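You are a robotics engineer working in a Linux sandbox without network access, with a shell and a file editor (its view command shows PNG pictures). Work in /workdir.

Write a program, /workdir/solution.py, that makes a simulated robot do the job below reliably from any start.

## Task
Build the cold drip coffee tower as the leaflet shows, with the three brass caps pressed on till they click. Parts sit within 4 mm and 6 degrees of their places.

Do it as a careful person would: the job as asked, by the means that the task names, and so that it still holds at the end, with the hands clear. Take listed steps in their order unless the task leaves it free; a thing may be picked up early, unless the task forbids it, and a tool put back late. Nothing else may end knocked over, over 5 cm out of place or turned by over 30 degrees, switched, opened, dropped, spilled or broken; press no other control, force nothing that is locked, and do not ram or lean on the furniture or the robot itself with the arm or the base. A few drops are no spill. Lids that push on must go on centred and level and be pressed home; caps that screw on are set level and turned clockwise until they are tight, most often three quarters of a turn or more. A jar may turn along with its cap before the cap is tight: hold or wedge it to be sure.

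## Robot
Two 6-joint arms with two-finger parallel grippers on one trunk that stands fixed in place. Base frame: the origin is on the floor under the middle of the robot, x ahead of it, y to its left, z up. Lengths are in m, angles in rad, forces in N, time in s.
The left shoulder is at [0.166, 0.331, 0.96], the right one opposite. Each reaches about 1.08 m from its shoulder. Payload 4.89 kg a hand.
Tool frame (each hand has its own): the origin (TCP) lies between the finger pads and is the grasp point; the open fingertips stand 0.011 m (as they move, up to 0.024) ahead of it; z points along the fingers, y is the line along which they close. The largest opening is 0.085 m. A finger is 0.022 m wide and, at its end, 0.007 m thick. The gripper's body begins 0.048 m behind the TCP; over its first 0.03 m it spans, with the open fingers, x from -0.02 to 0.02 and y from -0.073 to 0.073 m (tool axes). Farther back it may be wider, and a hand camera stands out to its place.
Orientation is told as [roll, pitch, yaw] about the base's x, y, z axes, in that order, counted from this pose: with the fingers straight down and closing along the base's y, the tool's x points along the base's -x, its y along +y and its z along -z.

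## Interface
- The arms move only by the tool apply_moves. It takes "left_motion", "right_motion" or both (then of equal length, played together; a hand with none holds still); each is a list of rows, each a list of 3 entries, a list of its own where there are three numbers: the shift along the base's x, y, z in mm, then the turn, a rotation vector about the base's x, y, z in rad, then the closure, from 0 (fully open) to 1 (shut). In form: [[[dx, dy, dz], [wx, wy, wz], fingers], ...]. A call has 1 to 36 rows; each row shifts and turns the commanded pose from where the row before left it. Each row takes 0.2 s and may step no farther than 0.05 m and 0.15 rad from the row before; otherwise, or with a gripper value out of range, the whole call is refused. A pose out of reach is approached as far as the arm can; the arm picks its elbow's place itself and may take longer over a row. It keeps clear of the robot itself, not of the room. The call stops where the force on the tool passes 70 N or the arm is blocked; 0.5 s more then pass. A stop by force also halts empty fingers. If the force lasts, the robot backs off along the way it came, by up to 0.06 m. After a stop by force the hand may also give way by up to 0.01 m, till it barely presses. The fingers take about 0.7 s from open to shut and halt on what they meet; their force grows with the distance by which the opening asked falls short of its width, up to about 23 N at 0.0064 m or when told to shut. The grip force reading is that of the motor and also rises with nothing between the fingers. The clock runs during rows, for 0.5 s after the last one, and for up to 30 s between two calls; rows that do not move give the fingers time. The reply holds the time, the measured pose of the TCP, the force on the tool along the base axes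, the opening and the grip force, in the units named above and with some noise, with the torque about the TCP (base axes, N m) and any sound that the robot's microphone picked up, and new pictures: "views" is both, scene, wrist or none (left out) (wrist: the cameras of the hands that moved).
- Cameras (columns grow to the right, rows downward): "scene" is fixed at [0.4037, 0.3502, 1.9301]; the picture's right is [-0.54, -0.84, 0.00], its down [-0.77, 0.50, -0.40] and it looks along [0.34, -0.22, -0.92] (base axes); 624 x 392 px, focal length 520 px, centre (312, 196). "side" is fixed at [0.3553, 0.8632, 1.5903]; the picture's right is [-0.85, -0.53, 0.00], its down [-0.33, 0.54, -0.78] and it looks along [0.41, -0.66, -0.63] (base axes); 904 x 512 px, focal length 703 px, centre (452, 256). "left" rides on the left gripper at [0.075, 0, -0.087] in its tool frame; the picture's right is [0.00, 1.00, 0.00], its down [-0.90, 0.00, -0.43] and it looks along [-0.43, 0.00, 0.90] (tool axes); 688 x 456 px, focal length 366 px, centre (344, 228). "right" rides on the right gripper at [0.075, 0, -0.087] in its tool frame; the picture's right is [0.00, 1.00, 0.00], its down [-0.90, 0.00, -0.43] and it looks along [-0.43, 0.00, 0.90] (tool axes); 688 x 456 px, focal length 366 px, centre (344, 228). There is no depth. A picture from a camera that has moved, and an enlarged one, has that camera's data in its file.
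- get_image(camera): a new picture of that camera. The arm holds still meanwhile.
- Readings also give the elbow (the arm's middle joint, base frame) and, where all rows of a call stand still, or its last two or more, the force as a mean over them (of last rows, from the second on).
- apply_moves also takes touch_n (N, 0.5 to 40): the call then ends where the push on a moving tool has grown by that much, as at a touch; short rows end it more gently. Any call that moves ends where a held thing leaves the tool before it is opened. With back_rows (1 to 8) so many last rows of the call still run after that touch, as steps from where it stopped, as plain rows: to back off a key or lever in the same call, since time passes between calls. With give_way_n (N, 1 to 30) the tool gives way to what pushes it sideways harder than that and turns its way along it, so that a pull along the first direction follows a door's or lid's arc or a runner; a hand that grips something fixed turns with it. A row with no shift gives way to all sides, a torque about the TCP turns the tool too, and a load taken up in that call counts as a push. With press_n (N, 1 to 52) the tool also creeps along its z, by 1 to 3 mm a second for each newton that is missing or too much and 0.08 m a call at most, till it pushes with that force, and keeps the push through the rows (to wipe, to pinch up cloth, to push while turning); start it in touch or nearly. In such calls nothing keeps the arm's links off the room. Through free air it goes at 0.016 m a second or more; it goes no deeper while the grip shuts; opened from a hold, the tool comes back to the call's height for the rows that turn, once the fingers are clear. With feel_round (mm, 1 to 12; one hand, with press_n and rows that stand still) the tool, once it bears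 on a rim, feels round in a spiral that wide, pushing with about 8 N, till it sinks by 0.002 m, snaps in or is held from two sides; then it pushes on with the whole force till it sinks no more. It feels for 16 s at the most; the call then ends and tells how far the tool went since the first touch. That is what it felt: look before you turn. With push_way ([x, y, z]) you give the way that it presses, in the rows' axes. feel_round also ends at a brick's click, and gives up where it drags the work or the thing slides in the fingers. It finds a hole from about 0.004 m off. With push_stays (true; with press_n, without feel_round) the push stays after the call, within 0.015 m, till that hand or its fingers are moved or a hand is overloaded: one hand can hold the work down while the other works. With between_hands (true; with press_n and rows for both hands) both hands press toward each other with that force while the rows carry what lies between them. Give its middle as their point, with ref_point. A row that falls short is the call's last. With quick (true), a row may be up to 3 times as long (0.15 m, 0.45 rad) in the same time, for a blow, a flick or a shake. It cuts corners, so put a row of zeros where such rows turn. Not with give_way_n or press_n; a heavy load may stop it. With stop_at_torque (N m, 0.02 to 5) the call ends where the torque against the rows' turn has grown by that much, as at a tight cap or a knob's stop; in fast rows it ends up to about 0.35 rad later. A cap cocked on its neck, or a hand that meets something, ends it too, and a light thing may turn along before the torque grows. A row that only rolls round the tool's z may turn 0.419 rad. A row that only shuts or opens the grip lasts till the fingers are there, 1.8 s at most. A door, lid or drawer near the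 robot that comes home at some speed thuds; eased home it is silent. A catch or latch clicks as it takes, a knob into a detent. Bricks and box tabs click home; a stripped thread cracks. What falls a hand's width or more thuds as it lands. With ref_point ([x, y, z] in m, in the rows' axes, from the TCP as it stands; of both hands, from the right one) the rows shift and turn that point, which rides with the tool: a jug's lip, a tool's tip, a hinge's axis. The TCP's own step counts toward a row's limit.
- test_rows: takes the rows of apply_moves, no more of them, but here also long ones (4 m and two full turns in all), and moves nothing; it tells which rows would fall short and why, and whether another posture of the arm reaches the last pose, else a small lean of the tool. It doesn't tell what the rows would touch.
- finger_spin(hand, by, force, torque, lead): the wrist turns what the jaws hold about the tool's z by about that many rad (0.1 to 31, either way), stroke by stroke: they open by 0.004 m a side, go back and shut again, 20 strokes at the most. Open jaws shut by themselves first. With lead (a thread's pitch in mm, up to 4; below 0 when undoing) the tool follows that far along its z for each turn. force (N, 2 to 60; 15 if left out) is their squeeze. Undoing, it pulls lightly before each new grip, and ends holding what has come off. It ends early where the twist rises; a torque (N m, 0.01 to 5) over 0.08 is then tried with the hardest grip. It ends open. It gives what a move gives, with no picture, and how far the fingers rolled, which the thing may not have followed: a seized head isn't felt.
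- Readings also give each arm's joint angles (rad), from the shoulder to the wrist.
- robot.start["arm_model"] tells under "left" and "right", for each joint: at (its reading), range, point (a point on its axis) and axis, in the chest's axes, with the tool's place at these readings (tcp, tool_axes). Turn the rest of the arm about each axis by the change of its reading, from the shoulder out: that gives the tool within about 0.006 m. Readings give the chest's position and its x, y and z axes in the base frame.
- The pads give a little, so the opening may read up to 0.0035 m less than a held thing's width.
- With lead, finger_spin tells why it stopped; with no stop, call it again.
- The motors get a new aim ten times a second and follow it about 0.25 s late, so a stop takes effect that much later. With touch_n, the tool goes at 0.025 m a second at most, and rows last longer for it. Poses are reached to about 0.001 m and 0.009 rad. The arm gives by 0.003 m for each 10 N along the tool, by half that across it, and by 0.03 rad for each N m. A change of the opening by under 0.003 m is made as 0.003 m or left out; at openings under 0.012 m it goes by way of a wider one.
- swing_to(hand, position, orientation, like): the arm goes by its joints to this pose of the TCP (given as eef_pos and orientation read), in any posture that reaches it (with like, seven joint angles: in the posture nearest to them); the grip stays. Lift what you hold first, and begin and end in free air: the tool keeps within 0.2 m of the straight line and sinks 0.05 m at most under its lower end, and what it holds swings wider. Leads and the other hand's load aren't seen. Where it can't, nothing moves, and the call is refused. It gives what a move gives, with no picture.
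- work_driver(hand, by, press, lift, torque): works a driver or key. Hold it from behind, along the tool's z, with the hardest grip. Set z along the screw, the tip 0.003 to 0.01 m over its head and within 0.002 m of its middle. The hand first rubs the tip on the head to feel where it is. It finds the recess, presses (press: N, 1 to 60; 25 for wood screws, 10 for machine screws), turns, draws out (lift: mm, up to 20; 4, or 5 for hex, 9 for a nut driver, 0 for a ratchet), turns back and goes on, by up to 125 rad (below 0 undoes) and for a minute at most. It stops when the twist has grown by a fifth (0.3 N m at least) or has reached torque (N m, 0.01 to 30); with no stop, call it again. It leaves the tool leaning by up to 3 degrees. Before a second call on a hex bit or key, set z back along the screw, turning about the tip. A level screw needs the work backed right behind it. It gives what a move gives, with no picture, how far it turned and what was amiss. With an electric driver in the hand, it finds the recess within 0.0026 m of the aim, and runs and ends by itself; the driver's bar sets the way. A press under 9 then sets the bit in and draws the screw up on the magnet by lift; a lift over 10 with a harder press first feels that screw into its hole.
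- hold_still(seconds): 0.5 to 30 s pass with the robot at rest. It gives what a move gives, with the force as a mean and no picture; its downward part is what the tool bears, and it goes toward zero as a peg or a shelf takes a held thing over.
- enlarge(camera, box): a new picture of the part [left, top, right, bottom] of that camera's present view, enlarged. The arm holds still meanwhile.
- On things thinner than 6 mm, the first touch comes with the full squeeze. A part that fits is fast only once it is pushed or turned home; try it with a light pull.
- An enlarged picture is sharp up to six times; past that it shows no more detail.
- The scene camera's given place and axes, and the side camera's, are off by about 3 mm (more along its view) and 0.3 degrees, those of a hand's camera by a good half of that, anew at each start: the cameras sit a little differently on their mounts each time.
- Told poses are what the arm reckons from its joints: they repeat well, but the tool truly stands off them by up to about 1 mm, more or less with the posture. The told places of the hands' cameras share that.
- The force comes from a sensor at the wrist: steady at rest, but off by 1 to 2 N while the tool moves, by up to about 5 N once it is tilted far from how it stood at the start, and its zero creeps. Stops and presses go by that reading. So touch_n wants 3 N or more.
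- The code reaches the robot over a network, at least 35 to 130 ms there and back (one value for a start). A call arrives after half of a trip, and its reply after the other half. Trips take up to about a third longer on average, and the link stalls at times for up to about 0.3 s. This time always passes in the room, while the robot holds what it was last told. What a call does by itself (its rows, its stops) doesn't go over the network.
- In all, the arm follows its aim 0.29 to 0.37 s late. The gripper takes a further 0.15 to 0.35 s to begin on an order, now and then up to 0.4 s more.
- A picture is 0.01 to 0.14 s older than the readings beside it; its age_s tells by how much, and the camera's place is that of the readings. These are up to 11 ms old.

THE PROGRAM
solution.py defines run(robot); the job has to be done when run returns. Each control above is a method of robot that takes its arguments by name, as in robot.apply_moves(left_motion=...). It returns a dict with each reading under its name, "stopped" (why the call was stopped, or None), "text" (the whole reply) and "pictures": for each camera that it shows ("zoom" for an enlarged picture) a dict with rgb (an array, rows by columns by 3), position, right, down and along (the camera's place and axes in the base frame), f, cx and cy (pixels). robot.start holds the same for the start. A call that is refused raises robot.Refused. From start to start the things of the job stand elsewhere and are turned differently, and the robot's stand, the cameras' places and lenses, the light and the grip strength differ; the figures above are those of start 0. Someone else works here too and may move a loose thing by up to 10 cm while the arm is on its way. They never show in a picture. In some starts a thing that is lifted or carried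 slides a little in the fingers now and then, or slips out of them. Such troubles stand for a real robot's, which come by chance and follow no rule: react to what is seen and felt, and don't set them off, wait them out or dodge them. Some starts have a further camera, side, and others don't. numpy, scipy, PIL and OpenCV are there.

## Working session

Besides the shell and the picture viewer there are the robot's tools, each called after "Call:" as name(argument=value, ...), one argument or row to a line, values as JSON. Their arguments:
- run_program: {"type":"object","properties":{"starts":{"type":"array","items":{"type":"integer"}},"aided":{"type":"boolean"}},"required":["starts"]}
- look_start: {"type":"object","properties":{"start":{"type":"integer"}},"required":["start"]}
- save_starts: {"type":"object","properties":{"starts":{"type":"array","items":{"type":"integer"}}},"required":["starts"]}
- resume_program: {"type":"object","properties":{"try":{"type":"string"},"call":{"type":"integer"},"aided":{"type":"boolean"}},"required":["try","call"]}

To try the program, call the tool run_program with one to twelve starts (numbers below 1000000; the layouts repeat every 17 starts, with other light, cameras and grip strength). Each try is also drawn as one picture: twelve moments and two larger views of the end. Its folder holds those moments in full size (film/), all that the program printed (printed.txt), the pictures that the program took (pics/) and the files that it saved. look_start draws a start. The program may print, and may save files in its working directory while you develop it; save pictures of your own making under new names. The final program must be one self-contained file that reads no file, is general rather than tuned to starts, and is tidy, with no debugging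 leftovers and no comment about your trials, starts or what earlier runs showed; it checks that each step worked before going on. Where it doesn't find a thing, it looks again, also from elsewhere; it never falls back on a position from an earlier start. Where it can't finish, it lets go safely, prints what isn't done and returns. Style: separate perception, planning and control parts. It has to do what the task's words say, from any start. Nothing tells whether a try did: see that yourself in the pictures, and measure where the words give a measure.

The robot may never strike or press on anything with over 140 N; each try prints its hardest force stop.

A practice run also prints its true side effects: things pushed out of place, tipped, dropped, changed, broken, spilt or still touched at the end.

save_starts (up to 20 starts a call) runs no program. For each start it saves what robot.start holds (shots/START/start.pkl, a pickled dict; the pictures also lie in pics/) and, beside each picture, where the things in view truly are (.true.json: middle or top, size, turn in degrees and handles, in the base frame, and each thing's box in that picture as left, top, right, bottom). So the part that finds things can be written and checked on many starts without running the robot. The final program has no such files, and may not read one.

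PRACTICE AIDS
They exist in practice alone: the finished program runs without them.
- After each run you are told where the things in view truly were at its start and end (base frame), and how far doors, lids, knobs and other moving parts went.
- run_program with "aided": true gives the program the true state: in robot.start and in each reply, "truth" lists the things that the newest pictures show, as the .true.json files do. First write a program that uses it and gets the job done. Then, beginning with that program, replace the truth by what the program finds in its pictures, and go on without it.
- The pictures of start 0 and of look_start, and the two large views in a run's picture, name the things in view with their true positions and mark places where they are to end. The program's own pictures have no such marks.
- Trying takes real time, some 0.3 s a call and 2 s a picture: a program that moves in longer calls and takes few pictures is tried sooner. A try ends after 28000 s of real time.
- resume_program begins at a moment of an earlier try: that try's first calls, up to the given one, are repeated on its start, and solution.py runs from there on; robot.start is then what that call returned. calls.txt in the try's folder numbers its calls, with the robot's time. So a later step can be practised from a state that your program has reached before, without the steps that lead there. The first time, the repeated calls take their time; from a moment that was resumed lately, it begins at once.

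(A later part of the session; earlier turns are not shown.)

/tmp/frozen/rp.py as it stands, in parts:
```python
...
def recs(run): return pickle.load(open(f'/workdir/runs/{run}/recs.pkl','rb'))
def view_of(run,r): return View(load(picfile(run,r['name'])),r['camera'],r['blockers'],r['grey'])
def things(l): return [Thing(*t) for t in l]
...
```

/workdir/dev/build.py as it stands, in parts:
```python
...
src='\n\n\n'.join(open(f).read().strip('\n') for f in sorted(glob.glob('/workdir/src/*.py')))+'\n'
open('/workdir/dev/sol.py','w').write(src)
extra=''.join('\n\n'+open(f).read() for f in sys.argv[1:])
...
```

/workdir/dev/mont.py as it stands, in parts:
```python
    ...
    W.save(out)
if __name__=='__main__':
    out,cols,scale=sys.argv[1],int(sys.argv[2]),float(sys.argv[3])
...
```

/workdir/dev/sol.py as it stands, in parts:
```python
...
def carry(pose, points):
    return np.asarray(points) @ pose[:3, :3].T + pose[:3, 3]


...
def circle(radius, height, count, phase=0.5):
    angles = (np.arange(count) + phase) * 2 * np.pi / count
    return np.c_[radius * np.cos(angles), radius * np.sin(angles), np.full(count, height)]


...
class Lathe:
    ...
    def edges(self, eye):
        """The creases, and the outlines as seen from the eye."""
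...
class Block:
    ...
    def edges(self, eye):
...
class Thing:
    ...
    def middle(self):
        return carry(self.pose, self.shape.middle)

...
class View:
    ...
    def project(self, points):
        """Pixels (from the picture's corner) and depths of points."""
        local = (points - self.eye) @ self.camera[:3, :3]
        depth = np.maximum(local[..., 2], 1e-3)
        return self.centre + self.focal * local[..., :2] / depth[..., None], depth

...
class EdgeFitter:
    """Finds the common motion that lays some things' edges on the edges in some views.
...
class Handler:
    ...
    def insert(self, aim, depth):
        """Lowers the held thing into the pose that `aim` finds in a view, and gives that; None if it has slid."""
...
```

View /tmp/v.png

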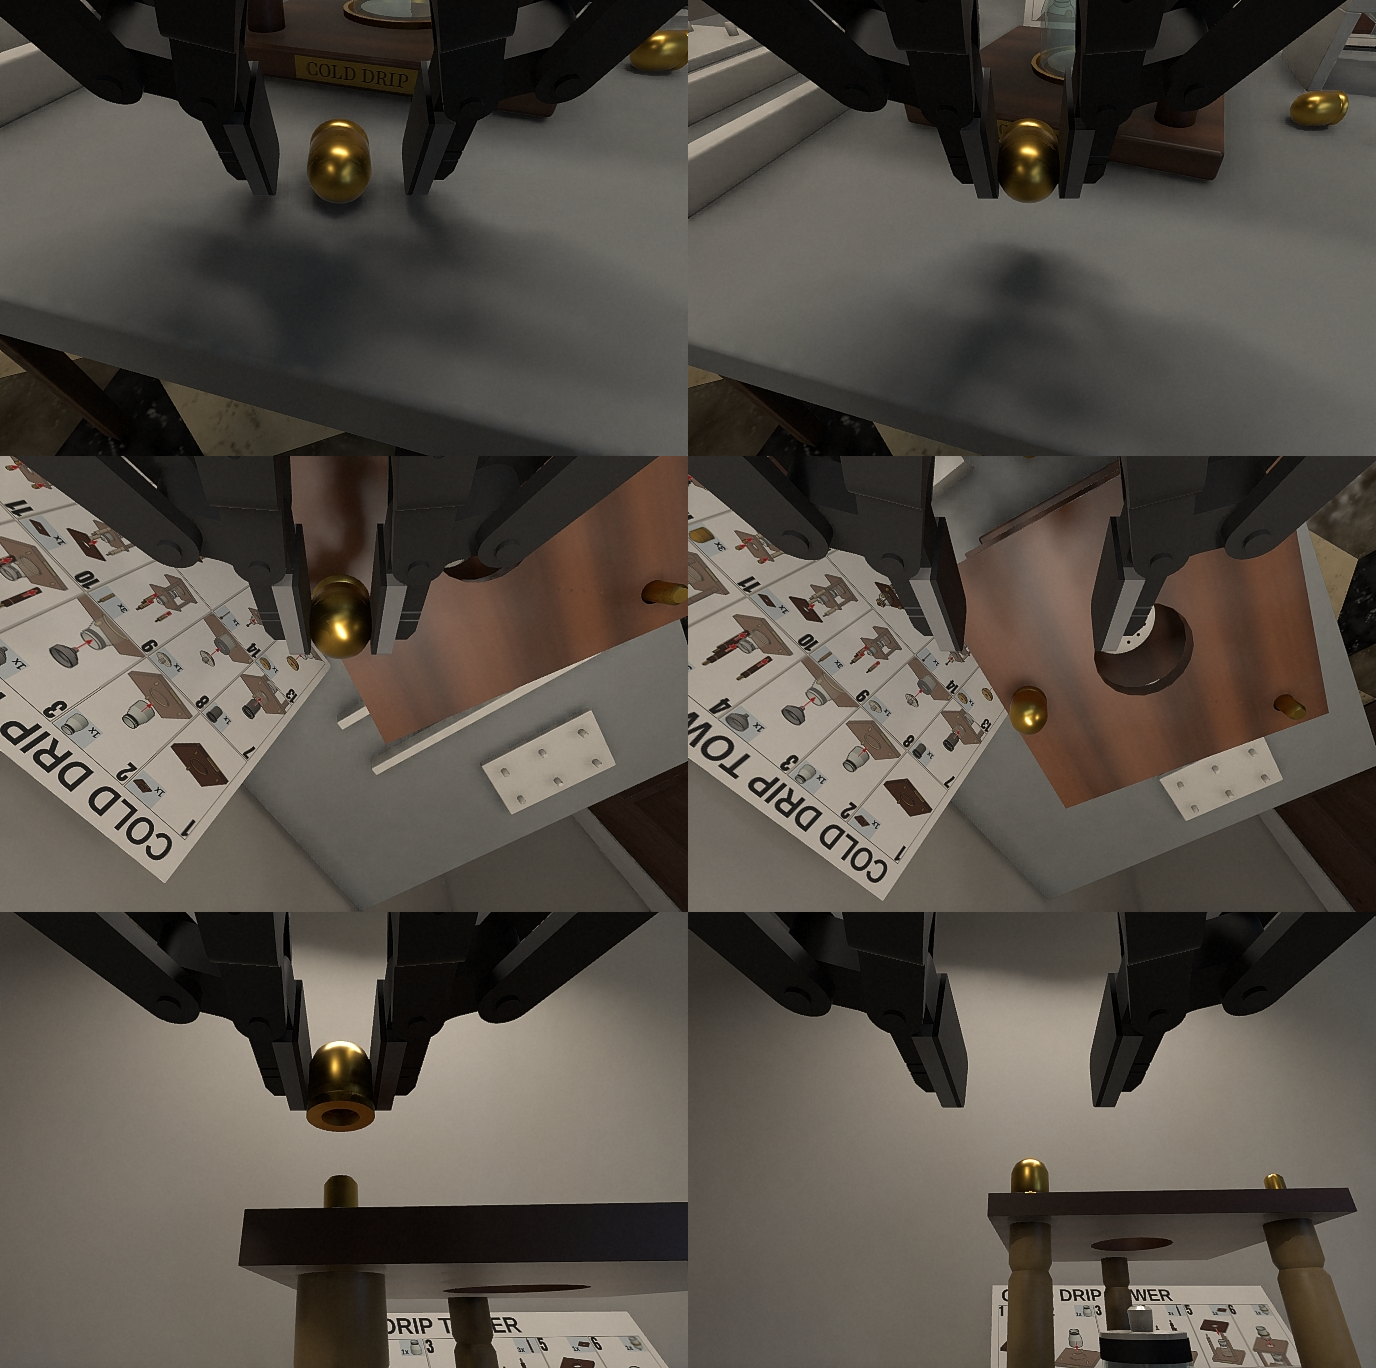

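```bash
cd /workdir; sed -n 95,294p src/d_perception.py
```

```text
        local = motions @ self.camera[:3, :3]
        sideways = local[..., :2] - ((pixels - self.centre) / self.focal)[:, None] * local[..., 2:]
        return sideways * (self.focal / depth)[:, None, None]

    def behind_robot(self, points):
        rays, centres = points - self.eye, self.blockers[:, :3] - self.eye
        along = unit(rays) @ centres.T
        hit = np.sum(centres ** 2, 1) - along ** 2 < (self.blockers[:, 3] + 1.5 * MM) ** 2
        return np.any(hit & (along > 0) & (along < norm(rays)[:, None]), 1)

    def sees(self, points, things):
        """Which points lie in the picture with nothing opaque before them."""
        seen = self.frames(self.project(points)[0]) & ~self.behind_robot(points)
        seen[seen] = in_sight(self.eye, points[seen], things)
        return seen

    def tensor(self, shrink):
        """The products of the gradients, summed over brightness and colour, in the picture shrunk by this factor."""
        if shrink not in self.gradients:
            image = cv2.resize(self.rgb.astype(np.float32), None, fx=1 / shrink, fy=1 / shrink,
                               interpolation=cv2.INTER_AREA)
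            image = np.log(cv2.GaussianBlur(image, (0, 0), 0.8) + 30)
            grey = image.mean(2, keepdims=True)
            image = np.concatenate([grey, 1.2 * cv2.GaussianBlur(image - grey, (0, 0), 0.6)], 2)
            dx, dy = (cv2.Scharr(image, -1, *order, scale=1 / 32) for order in ((1, 0), (0, 1)))
            self.gradients[shrink] = np.dstack([(dx * dx).sum(2), (dx * dy).sum(2), (dy * dy).sum(2)])
        return self.gradients[shrink]

    def contrast(self, pixels, normals, detail):
        """Squared contrast across and along edges through the pixels, at a scale of `detail` pixels."""
        shrink = 2 ** max(int(np.log2(max(detail, 1))), 0)
        where = (pixels / shrink - 0.5).astype(np.float32)
        xx, xy, yy = np.moveaxis(cv2.remap(self.tensor(shrink), where, None, cv2.INTER_LINEAR), -1, 0)
        nx, ny = normals[:, :1], normals[:, 1:]
        across = xx * nx * nx + 2 * xy * nx * ny + yy * ny * ny
        return across, xx + yy - across


FAINT_EDGE = 0.022


@dataclass
class Freedom:
    """How a pose may be wrong: twists of one standard deviation about a pivot."""
    twists: np.ndarray
    pivot: np.ndarray

    @classmethod
    def about(cls, pose, shifts, turns=(0, 0, 0)):
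        """Shifts (mm) along and turns (degrees) about the axes of a pose."""
        axes, none = pose[:3, :3].T, np.zeros((3, 3))
        twists = np.block([[axes * np.c_[shifts] * MM, none], [none, axes * np.c_[turns] * DEG]])
        return cls(twists[norm(twists) > 0], pose[:3, 3].copy())

    @classmethod
    def level(cls, pivot, across, up, swing=0.0, lean=0.0):
        """Shifts across and up (mm), a swing about the upright and a lean (degrees)."""
        sizes = np.r_[across * MM, across * MM, up * MM, lean * DEG, lean * DEG, swing * DEG]
        twists = np.diag(sizes)[[0, 1, 5, 2, 3, 4]]
        return cls(twists[norm(twists) > 0], np.array(pivot))

    def motions(self, points):
        return self.twists[:, :3] + np.cross(self.twists[:, 3:], (points - self.pivot)[:, None])

    def apply(self, pose, amounts):
        return twisted(pose, amounts @ self.twists, self.pivot)


@dataclass
class Fit:
    """A motion that brings some things onto their picture, and the share of their edges that bear it out."""
    motion: np.ndarray
    support: float = 0.0
    seen: float = 0.0


class EdgeFitter:
    """Finds the common motion that lays some things' edges on the edges in some views.

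    Without being moved, the things may seem wider by about `swell`, and higher by about `rise`;
    boards, whose size shows their height well, by six times that.
    """

    def __init__(self, parts, views, others=(), swell=0.3 * MM, rise=0.4 * MM):
        self.parts, self.views, self.others, self.swell = parts, views, list(others), swell
        self.rise = rise * (6 if any(part.kind.startswith(("base", "plate")) for part in parts) else 1)

    def edges(self, motion):
        """For each view, the edge points that it sees after the motion, with their directions and weights."""
        moved, result = [part.moved(motion) for part in self.parts], []
        for view in self.views:
            outlines = []
            for part, there in zip(self.parts, moved):
                points, tangents, outward, weights = part.shape.outline(carry(inverse(there.pose), view.eye))
                directions = np.stack([tangents, outward], 1) @ there.pose[:3, :3].T
                outlines.append((carry(part.pose, points), directions, weights))
            points, directions, weights = (np.concatenate(column) for column in zip(*outlines))
            seen = view.sees(carry(motion, points), self.others + moved)
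            if seen.sum() >= 8:
                result.append((view, points[seen], directions[seen], weights[seen]))
        return result

    @staticmethod
    def in_picture(view, points, directions):
        along = unit(view.pixel_motion(points, directions[:, :1])[:, 0])
        return *view.project(points), along[:, ::-1] * [1, -1]

    def search(self, start, freedom, amounts, detail):
        """The best score of the edges at any row of amounts, and that row."""
        scores, total = np.zeros(len(amounts)), 1e-9
        for view, points, directions, weights in self.edges(start):
            points = carry(start, points)
            pixels, depth, normals = self.in_picture(view, points, directions)
            moved = pixels[:, None] + amounts @ view.pixel_motion(points, freedom.motions(points))
            across, along = view.contrast(moved, normals, detail * view.focal / np.median(depth))
            scores += weights @ (np.maximum(across - 3 * along, 0) / (across + along + (2 * FAINT_EDGE) ** 2))
            total += weights.sum()
        best = np.argmax(scores / total - 0.004 * np.sum(amounts ** 2, 1))
        return scores[best] / (total + 20), amounts[best]

    def measure(self, view, points, directions, reach):
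        """The offsets (m) from model edges to the picture's nearest edges, and how clear those are."""
        pixels, depth, normals = self.in_picture(view, points, directions)
        scale = view.focal / np.median(depth)
        detail = max(reach * scale / 4, 1.0)
        spread = max(reach * scale, 2.0)
        offsets = np.linspace(-1.5, 1.5, 19) * spread
        across, along = view.contrast(pixels[:, None] + normals[:, None] * offsets[:, None], normals, detail)
        strength = np.sqrt(np.maximum(across, 0))
        clear = np.maximum(across - 2 * along, 0) / (across + along + FAINT_EDGE ** 2)
        peak = (strength[:, 1:-1] >= strength[:, :-2]) & (strength[:, 1:-1] > strength[:, 2:])
        merit = peak * (clear * strength ** 0.25)[:, 1:-1] * np.exp(-(offsets[1:-1] / spread) ** 2)
        rows, best = np.arange(len(points)), merit.argmax(1) + 1
        before, top, after = (strength[rows, best + k] for k in (-1, 0, 1))
        fine = np.clip(0.5 * (after - before) / np.maximum(2 * top - before - after, 1e-9), -1, 1)
        offset = (offsets[best] + fine * (offsets[1] - offsets[0])) * depth / view.focal
        return normals * (depth / view.focal)[:, None], offset, clear[rows, best] * peak.any(1), spread / scale

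    def refine(self, start, freedom, amounts, reaches):
        fit, amounts = Fit(freedom.apply(start, amounts)), np.r_[amounts, 0, 0]
        for reach in reaches:
            edges = self.edges(fit.motion)
            for _ in range(3):
                matrix, pull, found, total = np.eye(len(amounts)), -amounts, 0.0, 0.0
                for view, points, directions, weights in edges:
                    points = carry(fit.motion, points)
                    seeming = np.stack([self.swell * directions[:, 1], self.rise * Z + 0 * points], 1)
                    shown = points + amounts[-2:] @ seeming
                    normals, offset, clear, spread = self.measure(view, shown, directions, reach)
                    motions = np.concatenate([freedom.motions(points), seeming], 1)
                    slopes = np.einsum("nkj,nj->nk", view.pixel_motion(points, motions), normals)
                    near = 1 / (1 + (2.5 * offset / spread) ** 2)
                    noise = np.hypot(0.15 * MM, spread / 4) ** 2 * max(len(points) / 12, 1)
                    weighted = slopes.T * (weights * clear * near / noise)
                    matrix, pull = matrix + weighted @ slopes, pull + weighted @ offset
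                    found += weights @ (np.minimum(clear / 0.4, 1) * (np.abs(offset) < 0.6 * spread))
                    total += weights.sum()
                amounts = amounts + np.linalg.solve(matrix, pull)
                fit = Fit(freedom.apply(start, amounts[:-2]), found / max(total, 1), total)
        return fit

    def trials(self, freedom, searched, step):
        """Rows of amounts along the first few twists, in steps of this size."""
        lever = np.r_[1, 1, 1, [0.7 * max(part.shape.radius for part in self.parts)] * 3]
        return grid(*[steps(2.5, min(step / size, 2.5)) if k < searched else [0.0]
                      for k, size in enumerate(norm(freedom.twists * lever))])

    def fit(self, freedom, searched=2, step=1.0 * MM, start=np.eye(4)):
        """Searches along the first few twists, then refines all of them."""
        _, amounts = self.search(start, freedom, self.trials(freedom, searched, step), step)
        return self.refine(start, freedom, amounts, [1.5 * step, 0.9 * MM, 0.5 * MM])


class PadEdges:
    """The straight edges of the open finger pads, as the hand's camera sees them."""

    LINES = [((11.5, 43.7, -25), (11.5, 43.7, 5)), ((11.5, 48.8, -25), (11.5, 48.8, 5)),
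             ((-10.5, 42.6, -20), (-10.5, 42.6, 5)), ((-5.5, 42.6, 11), (6.5, 42.6, 11)),
             ((11.5, 44, 7.2), (11.5, 48.4, 7.2)), ((11.5, 44, -26.4), (11.5, 48.4, -26.4))]
    at, colour, trust = np.zeros(3), "glass", 1.0
    hull = corners = np.array([[-11, -50, -27], [11, 50, 11]]) * MM

    def edges(self, eye):
        for (start, end), side in itertools.product(self.LINES, (1, -1)):
            start, end = (np.array(point) * [1, side, 1] * MM for point in (start, end))
            for share in (0, 1 / 3, 2 / 3):
                yield line_edge(start + share * (end - start), start + (share + 1 / 3) * (end - start))


SHAPES["pads"] = Shape(PadEdges())


def calibrate_mount(views):
    """Where a hand's camera truly sits in the tool frame, from its views of the open fingers."""
    views = [View(view.picture, CAMERA_MOUNT) for view in views]
    freedom = Freedom.about(CAMERA_MOUNT, (2, 2, 2.5), (0.15, 0.15, 0.15))
    fit = EdgeFitter([Thing("pads", np.eye(4))], views, swell=0, rise=0).fit(freedom, searched=3, step=0.6 * MM)
    return inverse(fit.motion) @ CAMERA_MOUNT if fit.support > 0.4 else CAMERA_MOUNT
```

```bash
cd /workdir; grep -n "def fit_in_hand" -A48 src/e_*.py | cut -d- -f3- | cut -c1-130; grep -h SLID runs/02[3-8]_*/log.txt | awk '{print}' | cut -c1-120 | sort -k3,4 | awk '{k=$3; c[k]++} END{for(k in c) print k,c[k]}'
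```

```text
src/e_finding.py:316:def fit_in_hand(thing, tool, opening, view, others, usual_support):
    """Fits a held thing; tells too whether it has slid or turned between the pads."""
    def freedom(slide, swing):
        twists = Freedom.about(tool, (slide, 0.3, slide), (0.3, swing, 0.3)).twists
        return Freedom(twists[[0, 2, 4, 1, 3, 5]], carry(tool, Z * 10 * MM))

    fitter, wide = EdgeFitter([thing], [view], others, rise=0), freedom(3.2, 3.5)
    kept = fitter.fit(freedom(0.7, 0.7), 3, 0.8 * MM)
    if kept.support > 0.85 * usual_support:
        return kept, False
    trials = fitter.trials(wide, 3, 2.5 * MM)
    starts = sorted(slides(thing, tool, opening), key=lambda start: -fitter.search(start, wide, trials, 2.5 * MM)[0])
    fits = [fitter.fit(wide, 3, 1.5 * MM, start) for start in [np.eye(4)] + starts[:12]]
    slid = fitter.fit(freedom(1.5, 1.5), 3, 0.8 * MM, max(fits, key=partial(weight_of, kept)).motion)
    return (slid, True) if weight_of(kept, slid) > kept.support + 0.1 else (kept, False)


def weight_of(rival, fit):
    """A fit's support, lessened where it rests on far fewer edges than its rival's."""
    return fit.support * min(fit.seen / (0.6 * rival.seen + 5), 1)


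def fit_bearers(step, built, view, things):
    """Fits the tower about a step's place as a whole, then each part that is to bear the next one.

    Gives the whole's fit and the bearers as this view shows them.
    """
    seat = step.target(built)[:3, 3]
    near = [part for part in built.values() if part.position[2] + part.shape.high[2] > seat[2] - 40 * MM]
    others = [thing for thing in things if thing not in near]
    whole = EdgeFitter(near, [view], others).fit(Freedom.level(seat, 1.6, 0, 0.2))
    motion = whole.motion if whole.support > 0.3 else np.eye(4)
    shown = {part: part.moved(motion) for part in near}
    bearers = {}
    for name in step.bearers:
        part = shown[built[name]]
        around = others + [each for each in shown.values() if each is not part]
        own = EdgeFitter([part], [view], around).fit(Freedom.level(seat, 0.5, 0))
        bearers[name] = part.moved(own.motion) if own.support > 0.35 else part
    return whole, bearers
sieve 9
funnel 1
cap 10
spreader 1
plate 27
short 11
long 5
globe 3
chamber 2
carafe 1
```

```bash
cd /workdir; sed -n 290,316p src/e_finding.py; grep -A3 "SLID.* cap " runs/02[3-8]_*/log.txt | cut -c1-150; grep -H "SLID.* cap " runs/02[3-8]_*/log.txt | cut -c1-150
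```

```text
                        return []
        return sorted(doubtful, key=lambda each: -each.merit)


def fit_illusion(thing, view, others):
    """How much nearer or farther the view shows a thing whose place is known, as a fit along the line of sight."""
    ray = unit(thing.middle - view.eye)
    twists = np.r_[[np.r_[ray * 2.5 * MM, 0, 0, 0]], Freedom.level(thing.middle, 0.2, 0).twists]
    fit = EdgeFitter([thing], [view], others).fit(Freedom(twists, thing.middle), 1, 0.8 * MM)
    return Fit(frame(ray * (ray @ fit.motion[:3, 3])), fit.support, fit.seen)


def slides(thing, tool, opening):
    """The motions by which a held thing may have slid down and swung round, and still be what parts the pads."""
    pivot, closing, lengthwise = carry(tool, Z * 10 * MM), tool[:3, 1], thing.pose[:3, 2]
    if abs(lengthwise @ closing) > 0.7:
        lengthwise = tool[:3, 2]
    length = 20 * MM if thing.kind == "plate" else max(thing.shape.high[2], 20 * MM)
    for along, across, swing in grid(steps(length, 11 * MM), steps(11 * MM, 11 * MM), steps(90, 15) * DEG):
        shift = along * lengthwise + across * np.cross(closing, lengthwise)
        motion = twisted(np.eye(4), np.r_[0, 0, 0, closing * swing], pivot) @ frame(shift)
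        moved = thing.moved(motion)
        if moved.middle[2] < thing.middle[2] + 8 * MM and abs(pad_gap(moved, tool, opening) + 1 * MM) < 2 * MM:
            yield motion


def fit_in_hand(thing, tool, opening, view, others, usual_support):
runs/023_start19/log.txt:      SLID right36 cap 1 d [-2.3 -0.1  0.1] w1.5 sup 0.21 n 37 lean 88.9 
runs/023_start19/log.txt-    #293 t=789 {'touch_n': 5} | stopped in row 8 (right hand): touch {} F [0.4, 0.2, -2.1] z 769.9
runs/023_start19/log.txt-    lowered to 2.0 lateral [0.9 0.2]
runs/023_start19/log.txt-      verify right37 cap 1 d [1.  1.3 0. ] w0.8 sup 0.36 n 93 lean 90.0 
--
runs/023_start23/log.txt:      SLID left56 cap 1 d [ 0.1 -0.  -3.2] w1.4 sup 0.66 n 73 lean 2.0 
runs/023_start23/log.txt-      fit_bearers left56 plate 4 d [-0.1  0.4  0. ] w0.0 sup 0.82 n 109 lean 0.0 
runs/023_start23/log.txt-      fit_bearers left56 short post 1 d [ 0. -0.  0.] w0.0 sup 0.71 n 31 lean 0.0 
runs/023_start23/log.txt-    #277 t=706 {'touch_n': 5} | stopped in row 18 (left hand): touch {} F [-5.8, -2.4, 2.8] z 1047.1
--
runs/023_start27/log.txt:      SLID left60 cap 1 d [-3.6  0.6  0.7] w9.6 sup 0.58 n 38 lean 80.2 
runs/023_start27/log.txt-      hand left61 cap 1 d [ 0.4 -0.   0.3] w0.0 sup 0.55 n 38 lean 0.1 
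runs/023_start27/log.txt-      fit_bearers left61 plate 4 d [ 0.2 -0.1  0. ] w0.0 sup 0.69 n 54 lean 0.0 
runs/023_start27/log.txt-      fit_bearers left61 short post 1 d [-0.1  0.1  0. ] w0.0 sup 0.55 n 25 lean 0.0 
--
runs/025_start15/log.txt:      SLID right39 cap 1 d [ 0.6 -1.4 -4.8] w14.9 sup 0.73 n 49 lean 89.6 
runs/025_start15/log.txt-      hand right40 cap 1 d [-0.  -0.1  0. ] w0.1 sup 0.70 n 49 lean 89.8 
runs/025_start15/log.txt-    #888 t=1962 {'touch_n': 5} | stopped in row 12 (right hand): touch {} F [0.3, 1.0, 0.2] z 771.2
runs/025_start15/log.txt-    lowered to -4.2 lateral [0.1 0.1]
--
runs/026_start30/log.txt:      SLID left67 cap 1 d [-0.2  0.2 -1.2] w0.6 sup 0.72 n 63 lean 90.1 
runs/026_start30/log.txt-      hand left68 cap 1 d [-0.4 -0.1  0.1] w0.1 sup 0.79 n 62 lean 0.0 
runs/026_start30/log.txt-      fit_bearers left68 plate 4 d [ 0.2 -1.   0. ] w0.0 sup 0.83 n 138 lean 0.0 err [-0.9 -0.5  0. ] tilt 0
runs/026_start30/log.txt-      fit_bearers left68 short post 1 d [-0.1 -0.   0. ] w0.0 sup 0.73 n 52 lean 0.0 err [ 0.  -0.5  0. ] tilt 0
--
runs/027_start38/log.txt:      SLID right29 cap 1 d [ 0.1 -0.1 -2.3] w0.2 sup 0.71 n 65 lean 89.9 
runs/027_start38/log.txt-      hand right30 cap 1 d [-0.1 -0.   0. ] w0.1 sup 0.70 n 65 lean 0.1 
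runs/027_start38/log.txt-      fit_bearers right30 plate 4 d [0.1 0.1 0. ] w0.0 sup 0.84 n 142 lean 0.0 
runs/027_start38/log.txt-      fit_bearers right30 short post 1 d [-0.  -0.1  0. ] w0.0 sup 0.70 n 54 lean 0.0 
--
runs/027_start48/log.txt:      SLID right31 cap 1 d [ 3.8 -1.  11.4] w41.9 sup 0.95 n 47 lean 41.8 
runs/027_start48/log.txt-      fit_bearers right31 cap 5 d [0.2 0.7 0. ] w0.1 sup 0.74 n 369 lean 0.0 
runs/027_start48/log.txt-      fit_bearers right31 short post 1 d [-0.  -0.2  0. ] w0.0 sup 0.65 n 89 lean 0.0 
runs/027_start48/log.txt-      hand right32 cap 1 d [ 0.9 -0.1 -0.2] w0.1 sup 0.94 n 47 lean 0.4 
--
runs/027_start48/log.txt:      SLID right40 cap 1 d [ 0.8  0.6 -1.5] w31.2 sup 0.63 n 62 lean 31.5 
runs/027_start48/log.txt-      fit_bearers right40 cap 5 d [-0.1  0.7  0. ] w0.2 sup 0.68 n 366 lean 0.0 
runs/027_start48/log.txt-      fit_bearers right40 short post 1 d [ 0.3 -0.5  0. ] w0.0 sup 0.74 n 124 lean 0.0 
runs/027_start48/log.txt:      SLID right41 cap 1 d [ 0.3 -0.1  0.1] w2.0 sup 0.57 n 49 lean 1.9 
runs/027_start48/log.txt-      fit_bearers right41 cap 5 d [0.2 0.4 0. ] w0.2 sup 0.65 n 267 lean 0.0 
runs/027_start48/log.txt-      fit_bearers right41 short post 1 d [-0.  -0.1  0. ] w0.0 sup 0.56 n 82 lean 0.0 
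runs/027_start48/log.txt-    #329 t=859 {'touch_n': 5} | stopped in row 11 (right hand): touch {} F [-0.3, -0.7, 0.2] z 1063.5
--
runs/028_start59/log.txt:      SLID right30 cap 1 d [10.6  2.4 -6.3] w20.6 sup 0.77 n 52 lean 69.5 
runs/028_start59/log.txt-      hand right31 cap 1 d [0.  0.1 0. ] w0.0 sup 0.65 n 52 lean 0.3 
runs/028_start59/log.txt-      fit_bearers right31 plate 4 d [0.1 0.  0. ] w0.0 sup 0.89 n 72 lean 0.0 
runs/028_start59/log.txt-      fit_bearers right31 short post 1 d [0. 0. 0.] w0.0 sup 0.00 n 0 lean 0.0 
runs/023_start19/log.txt:      SLID right36 cap 1 d [-2.3 -0.1  0.1] w1.5 sup 0.21 n 37 lean 88.9 
runs/023_start23/log.txt:      SLID left56 cap 1 d [ 0.1 -0.  -3.2] w1.4 sup 0.66 n 73 lean 2.0 
runs/023_start27/log.txt:      SLID left60 cap 1 d [-3.6  0.6  0.7] w9.6 sup 0.58 n 38 lean 80.2 
runs/025_start15/log.txt:      SLID right39 cap 1 d [ 0.6 -1.4 -4.8] w14.9 sup 0.73 n 49 lean 89.6 
runs/026_start30/log.txt:      SLID left67 cap 1 d [-0.2  0.2 -1.2] w0.6 sup 0.72 n 63 lean 90.1 
runs/027_start38/log.txt:      SLID right29 cap 1 d [ 0.1 -0.1 -2.3] w0.2 sup 0.71 n 65 lean 89.9 
runs/027_start48/log.txt:      SLID right31 cap 1 d [ 3.8 -1.  11.4] w41.9 sup 0.95 n 47 lean 41.8 
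runs/027_start48/log.txt:      SLID right40 cap 1 d [ 0.8  0.6 -1.5] w31.2 sup 0.63 n 62 lean 31.5 
runs/027_start48/log.txt:      SLID right41 cap 1 d [ 0.3 -0.1  0.1] w2.0 sup 0.57 n 49 lean 1.9 
runs/028_start59/log.txt:      SLID right30 cap 1 d [10.6  2.4 -6.3] w20.6 sup 0.77 n 52 lean 69.5 
```

```bash
cd /workdir; cat > /tmp/s2.py <<'E'
import sys; sys.path.insert(0,'/workdir/dev')
from rp import *
def tile(run,n,tag,k=0):
    R=recs(run); r=[x for x in R if x['name']==n and x['tag'].startswith(tag)][k]; v=view_of(run,r); th=things(r['parts'])[0]
    c=v.project(th.middle[None])[0][0].astype(int); S=4; x0,y0=max(c[0]-55,0),max(c[1]-70,0)
    im=cv2.resize(v.rgb[y0:y0+140,x0:x0+110],None,fx=S,fy=S,interpolation=cv2.INTER_CUBIC); im=(255*(im/255.)**.6).astype(np.uint8)
    for m,col in ((np.eye(4),(255,0,0)),(r['motion'],(0,255,0))):
        for view,p,d,w in EdgeFitter([th],[v],things(r['others'])).edges(m):
            for q in v.project(carry(m,p))[0]: cv2.circle(im,tuple(map(int,(q-[x0,y0])*S)),2,col,-1)
    return im[::-1,::-1]
if __name__=='__main__':
    T=[tile('028_start59','right29','grasp'),tile('028_start59','right30','SLID'),tile('028_start59','right31','hand'),
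       tile('023_start27','left59','grasp'),tile('023_start27','left60','SLID'),tile('023_start27','left61','hand')]
    cv2.imwrite('/tmp/v.png',np.vstack([np.hstack(T[:3]),np.hstack(T[3:])])[...,::-1])
E
python /tmp/s2.py; grep -B8 -A14 "SLID right31 cap" runs/027_start48/log.txt | cut -c1-170
```

```text
      verify right27 cap 1 d [-0.2  0.7  0. ] w0.0 sup 0.73 n 68 lean 0.0 
STEP cap 0 #277 t=713 real=1590 cpu=93
  plan cap [ 719.5 -343.3  751. ] r-68/h22/5.6
      pre c0.97 right28 cap 1 d [-1.2  0.6  0. ] w0.3 sup 0.78 n 0 lean 90.0 
      grasp right29 cap 1 d [-0.1  0.5  0. ] w0.0 sup 0.71 n 66 lean 90.0 
    shut #283 22.0 30.1
      fit_illusion right29 cap 1 d [ 1.6  0.1 -1.1] w0.0 sup 0.77 n 66 lean 90.0 
      hand right30 cap 1 d [-0.1 -0.1 -0.3] w0.2 sup 0.74 n 38 lean 89.8 
      SLID right31 cap 1 d [ 3.8 -1.  11.4] w41.9 sup 0.95 n 47 lean 41.8 
      fit_bearers right31 cap 5 d [0.2 0.7 0. ] w0.1 sup 0.74 n 369 lean 0.0 
      fit_bearers right31 short post 1 d [-0.  -0.2  0. ] w0.0 sup 0.65 n 89 lean 0.0 
      hand right32 cap 1 d [ 0.9 -0.1 -0.2] w0.1 sup 0.94 n 47 lean 0.4 
      fit_bearers right32 cap 5 d [0.1 0.9 0. ] w0.2 sup 0.85 n 103 lean 0.0 
      fit_bearers right32 short post 1 d [0. 0. 0.] w0.0 sup 0.00 n 0 lean 0.0 
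  !! #292 the right hand didn't arrive (None)
  !! #294 the right hand didn't arrive (None)
      hand right33 cap 1 d [-0.2  0.1 -0.8] w0.2 sup 0.87 n 47 lean 55.0 
    #301 t=788 {'touch_n': 5} | stopped in row 11 (right hand): touch {} F [1.0, 1.7, 0.5] z 768.5
    lowered to -1.7 lateral [0.9 0.8]
      verify right34 cap 1 d [ 3.2 -0.9  0.1] w1.7 sup 0.52 n 56 lean 55.1 
  look [865.3  38.7 762.3] 104 ('right35', array([ 748.4, -164.8,  928.5])) {}
      verify right35 base 1 d [-0.7 -1.1  0. ] w0.0 sup 0.60 n 175 lean 0.0 
  look [814.1 125.4 981.5] 30 ('left63', array([ 740.1,  125.5, 1187.3])) {}
```

View /tmp/v.png

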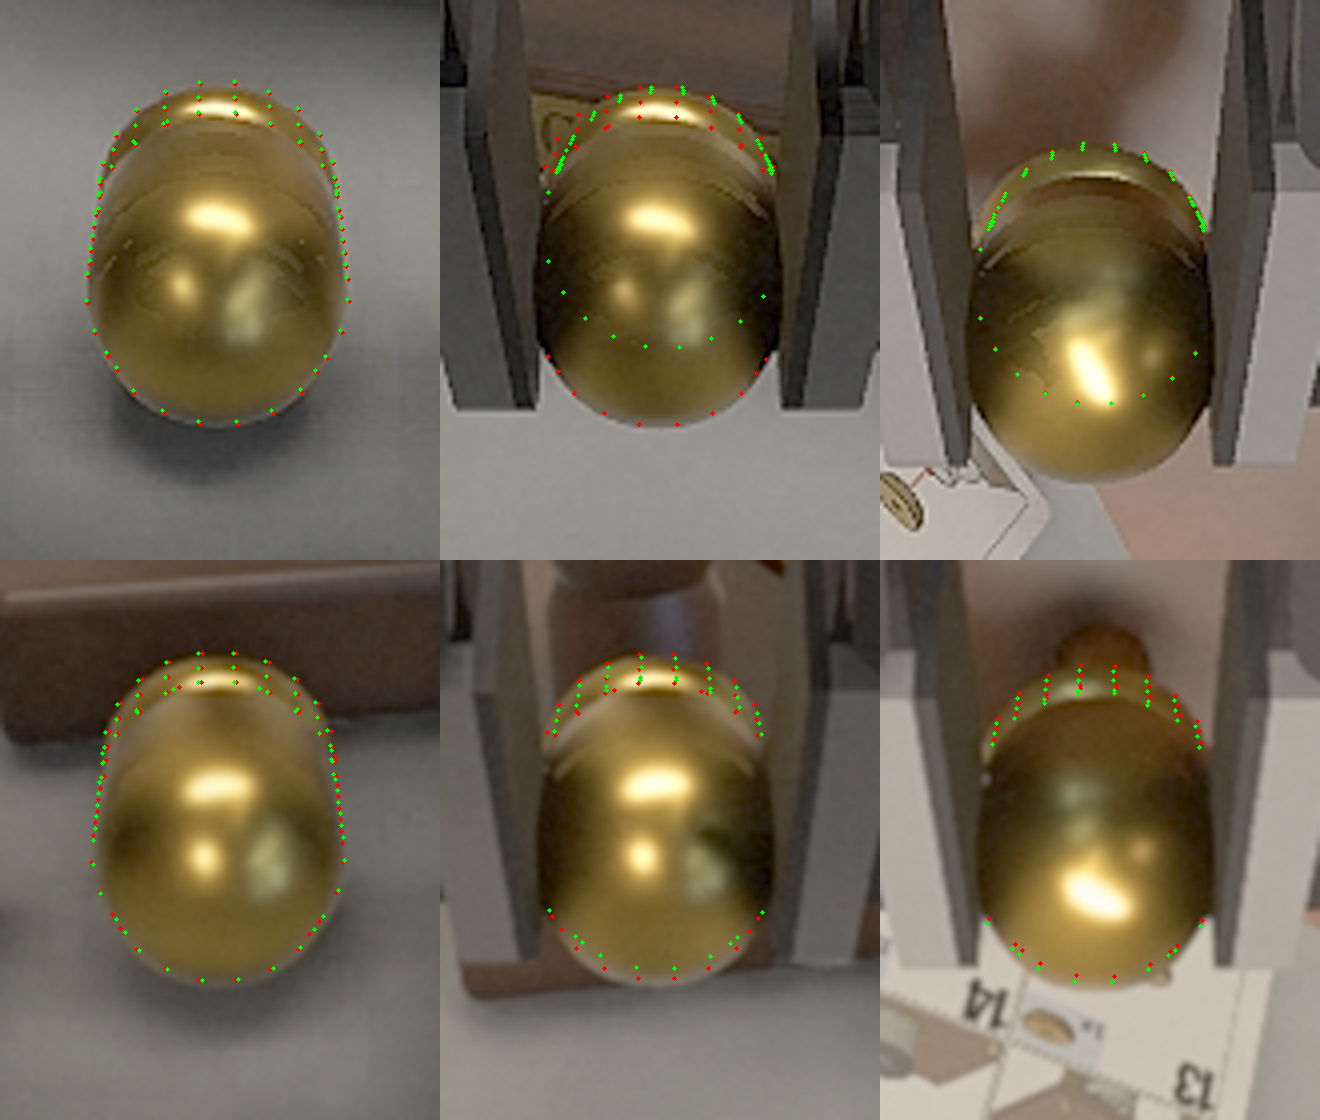

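```bash
cd /workdir; sed -n 1,200p src/b_shapes.py
```

```text
# ============================================================================
# Models: the kit's shapes
# ============================================================================

def ring_edge(radius, height):
    """Points and tangents along a level circle."""
    points = circle(radius, height, int(np.clip(radius / (0.5 * MM), 10, 48)))
    return points, unit(np.cross(Z, points))


def line_edge(start, end):
    """Points and tangents along a straight edge."""
    start, end = np.asarray(start, float), np.asarray(end, float)
    count = int(np.clip(norm(end - start) / (2 * MM), 1, 24))
    shares = (np.arange(count)[:, None] + 0.5) / count
    return start + shares * (end - start), np.tile(unit(end - start), (count, 1))


class Lathe:
    """A solid of revolution, given by its closed (radius, height) profile."""

    CELL, BORDER = 0.25 * MM, 8 * MM

    def __init__(self, colour, profile, at=(0, 0, 0), trust=1.0):
        self.profile = np.array(profile, float) * MM
        self.colour, self.at, self.trust = colour, np.array(at) * MM, trust
        (_, low), (wide, high) = self.profile.min(0), self.profile.max(0)
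        self.corners = self.at + [[-wide, -wide, low], [wide, wide, high]]
        self.hull = self.at + np.vstack([circle(radius, height, 16, 0) for radius, height in self.profile])
        self.origin = np.array([0, low - self.BORDER])
        self.extent = np.array([wide + self.BORDER, high + self.BORDER]) - self.origin
        columns, rows = np.ceil(self.extent / self.CELL).astype(int) + 1
        solid = np.zeros((rows, columns), np.uint8)
        cv2.fillPoly(solid, [np.round((self.profile - self.origin) / self.CELL).astype(np.int32)], 1)
        self.field = self.CELL * (ndimage.distance_transform_edt(1 - solid)
                                  - np.maximum(ndimage.distance_transform_edt(solid) - 1, 0))

    def samples(self, pose):
        """Points inside the posed solid, on a few heights."""
        hull, chance, samples = carry(pose, self.hull), np.random.default_rng(0), []
        low, high = hull.min(0), hull.max(0)
        count = int(np.clip((high - low)[2] / (10 * MM), 1, 5))
        wanted = int(np.clip(norm((high - low)[:2]) / (3 * MM), 8, 32) / count ** 0.5)
        for height in low[2] + (np.arange(count) + 0.5) / count * (high - low)[2]:
            points = np.c_[chance.uniform(low[:2], high[:2], (1500, 2)), np.full(1500, height)]
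            samples.append(points[self.distance(carry(inverse(pose), points)) < 0.3 * MM][:wanted])
        return np.vstack(samples)

    def skin(self):
        """Points spread over the surface."""
        rings = []
        for start, end in zip(self.profile, np.roll(self.profile, -1, 0)):
            for radius, height in np.linspace(start, end, int(norm(end - start) / (14 * MM)) + 1, endpoint=False):
                rings.append(circle(radius, height, int(np.clip(radius / (2.5 * MM), 4, 12))))
        return self.at + np.vstack(rings)

    def distance(self, points):
        points = points - self.at
        plane = np.stack([np.hypot(points[:, 0], points[:, 1]), points[:, 2]], -1) - self.origin
        inside = np.clip(plane, 0, self.extent)
        cell = np.round(inside / self.CELL).astype(int)
        return self.field[cell[:, 1], cell[:, 0]] + norm(plane - inside)

    def edges(self, eye):
        """The creases, and the outlines as seen from the eye."""
        eye = eye - self.at
        away, bearing = max(np.hypot(eye[0], eye[1]), 1e-6), np.arctan2(eye[1], eye[0])
        runs = unit(np.roll(self.profile, -1, 0) - self.profile)
        for k, ((r0, z0), (r1, z1)) in enumerate(zip(self.profile, np.roll(self.profile, -1, 0))):
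            if r0 > 0 and runs[k] @ runs[k - 1] < np.cos(33 * DEG):
                yield ring_edge(r0, z0)
            elif r0 > 0 and runs[k - 1, 1] > 0.05:
                points, tangents = ring_edge(r0, z0)
                sights = np.c_[points[:, :2] @ eye[:2] / r0 - r0, np.full(len(points), z0 - eye[2])]
                grazed = np.prod(sights @ runs[[k - 1, k], ::-1].T, 1) < 0
                yield points[grazed], tangents[grazed]
            if runs[k, 1] > 0.05 and r0 + r1 > 0:
                cosine = (r0 + runs[k, 0] / runs[k, 1] * (eye[2] - z0)) / away
                if abs(cosine) < 1:
                    for angle in (bearing - np.arccos(cosine), bearing + np.arccos(cosine)):
                        out = np.array([np.cos(angle), np.sin(angle), 0])
                        yield line_edge(r0 * out + z0 * Z, r1 * out + z1 * Z)


class Block:
    """A box that stands on the point `at`, with upright (x, y, radius) holes."""

    def __init__(self, colour, size, at=(0, 0, 0), holes=(), trust=1.0):
        self.half = np.array(size) * MM / 2
        self.at = np.array(at) * MM + self.half[2] * Z
        self.holes = np.array(holes, float).reshape(-1, 3) * MM
        self.colour, self.trust = colour, trust
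        self.corners = self.at + [-self.half, self.half]
        self.hull = grid(*self.corners.T)

    def border(self, outward):
        """Points in the top face's plane, so far outside its edge."""
        shares = grid(np.linspace(-1, 1, 7), np.linspace(-1, 1, 7), [1])
        return self.at + shares[np.abs(shares[:, :2]).max(1) == 1] * (self.half + [outward, outward, 0])

    def samples(self, pose):
        """Points on the posed top face."""
        points = np.vstack([self.border(-6 * MM), self.border(-20 * MM)])
        return carry(pose, points[self.distance(points) < 0.3 * MM])

    def skin(self):
        """Points spread over the top and the bottom."""
        points = self.at + self.half * grid(np.linspace(-1, 1, 11), np.linspace(-1, 1, 11), [-1, 1])
        return np.vstack([points[self.distance(points) < 0.3 * MM]]
                         + [self.at + circle(radius, -self.half[2], 6) + [x, y, 0] for x, y, radius in self.holes])

    def distance(self, points):
        points = points - self.at
        over = np.abs(points) - self.half
        distance = norm(np.maximum(over, 0)) + np.minimum(over.max(1), 0)
        for x, y, radius in self.holes:
            within = radius - np.hypot(points[:, 0] - x, points[:, 1] - y)
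            distance = np.where((within > 0) & (distance > 0), np.hypot(within, distance),
                                np.maximum(distance, within))
        return distance

    def edges(self, eye):
        square = np.array([[1, 1, 1], [-1, 1, 1], [-1, -1, 1], [1, -1, 1]]) * self.half
        for start, end in zip(square, np.roll(square, 1, 0)):
            yield line_edge(start, end)
            yield line_edge(start * [1, 1, -1], end * [1, 1, -1])
        for x, y, radius in self.holes:
            points, tangents = ring_edge(radius, self.half[2])
            yield points + [x, y, 0], tangents


class Shape:
    """A union of solids in the frame of a thing, whose origin is its foot."""

    def __init__(self, *solids):
        self.solids = solids
        corners = np.vstack([solid.corners for solid in solids])
        self.low, self.high = corners.min(0), corners.max(0)
        self.hull, self.box = np.vstack([solid.hull for solid in solids]), grid(*zip(self.low, self.high))
        self.middle, self.radius = (self.low + self.high) / 2, norm(self.high - self.low) / 2

    @cached_property
    def skin(self):
        return np.vstack([solid.skin() for solid in self.solids])

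    def distance(self, points, within, opaque=False):
        """Signed distances of the points, cut off at `within`."""
        distance = np.full(len(points), float(within))
        for solid in self.solids:
            if not (opaque and solid.colour == "glass"):
                near = np.all((points > solid.corners[0] - within) & (points < solid.corners[1] + within), 1)
                distance[near] = np.minimum(distance[near], solid.distance(points[near]))
        return distance

    def outline(self, eye):
        """Points, tangents, outward directions and weights of the edges that a camera at the eye may see."""
        edges = [(points + solid.at, tangents, unit(points * [1, 1, 0]), np.full(len(points), solid.trust))
                 for solid in self.solids if solid.trust for points, tangents in solid.edges(eye)]
        return [np.concatenate(column) for column in zip(*edges)]


def pin(length, chamfer, at):
    return Lathe("brass", [(0, 0), (5, 0), (5, length - chamfer), (5 - chamfer, length), (0, length)], at)


def post(colour, length):
    body = [(0, 17), (6, 17), (6, 0), (11.5, 0), (11.5, 20), (10.3, 23), (11.5, 26), (11.5, length - 26),
            (10.3, length - 23), (11.5, length - 20), (11.5, length), (0, length)]
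    return Shape(Lathe(colour, body), pin(27, 2, (0, 0, length)))


def band(colour, inner, outer, low, high, at=(0, 0, 0)):
    return Lathe(colour, [(inner, low), (outer, low), (outer, high), (inner, high)], at)


def glass(profile):
    return Lathe("glass", profile, trust=0.35)


PINS = [(-70, -66), (70, -66), (0, 73)]
RACK_SLOTS = {"globe": (0, 115, 32), "chamber": (0, 15, 21), "funnel": (0, -70, 48), "needle": (0, -135, 5)}
POST_SLOTS = [(x, y, 10) for x in (-60, 0, 60) for y in (-30, 30)]
STAND_HEIGHT = 25

SHAPES = {
    "base": Shape(Block("walnut", (196, 196, 20), trust=0.25), band("brass", 38, 42, 20, 24),
                  *[pin(15, 1.5, (x, y, 20)) for x, y in PINS]),
    "plate": Shape(Block("walnut", (180, 180, 12), holes=[(0, 0, 28.7)] + [(x, y, 6) for x, y in PINS])),
    "long post": post("walnut", 135),
    "short post": post("beech", 105),
    "carafe": Shape(glass([(0, 0), (34, 0), (36, 2), (36, 36), (26.3, 64), (26.3, 82), (23.7, 82),
                           (23.7, 64), (33.4, 36), (33.4, 3), (0, 3)]), band("black", 26, 27, 66, 77)),
    "funnel": Shape(Lathe("steel", [(3, 0), (5, 0), (6, 8), (22.5, 20), (22.5, 26), (28, 26), (28, 40), (24, 40),
                                    (24, 28), (20, 27), (20, 21), (3, 9)])),
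    "chamber": Shape(glass([(2.5, 0), (4.5, 0), (6, 9), (27.5, 21), (27.5, 80), (25, 80), (25, 22), (2.5, 10)]),
                     band("brass", 27.5, 34, 45, 50)),
    "sieve": Shape(Lathe("black", [(0, 0), (22, 0), (23.6, 5), (23.6, 50), (28, 50), (28, 62), (22, 62), (22, 4),
                                   (0, 4)])),
    "spreader": Shape(Lathe("white", [(0, 0), (18.5, 0), (20.3, 2), (20.3, 7), (27, 7), (27, 10), (7, 10), (8, 23),
                                      (6, 25), (0, 25)])),
```

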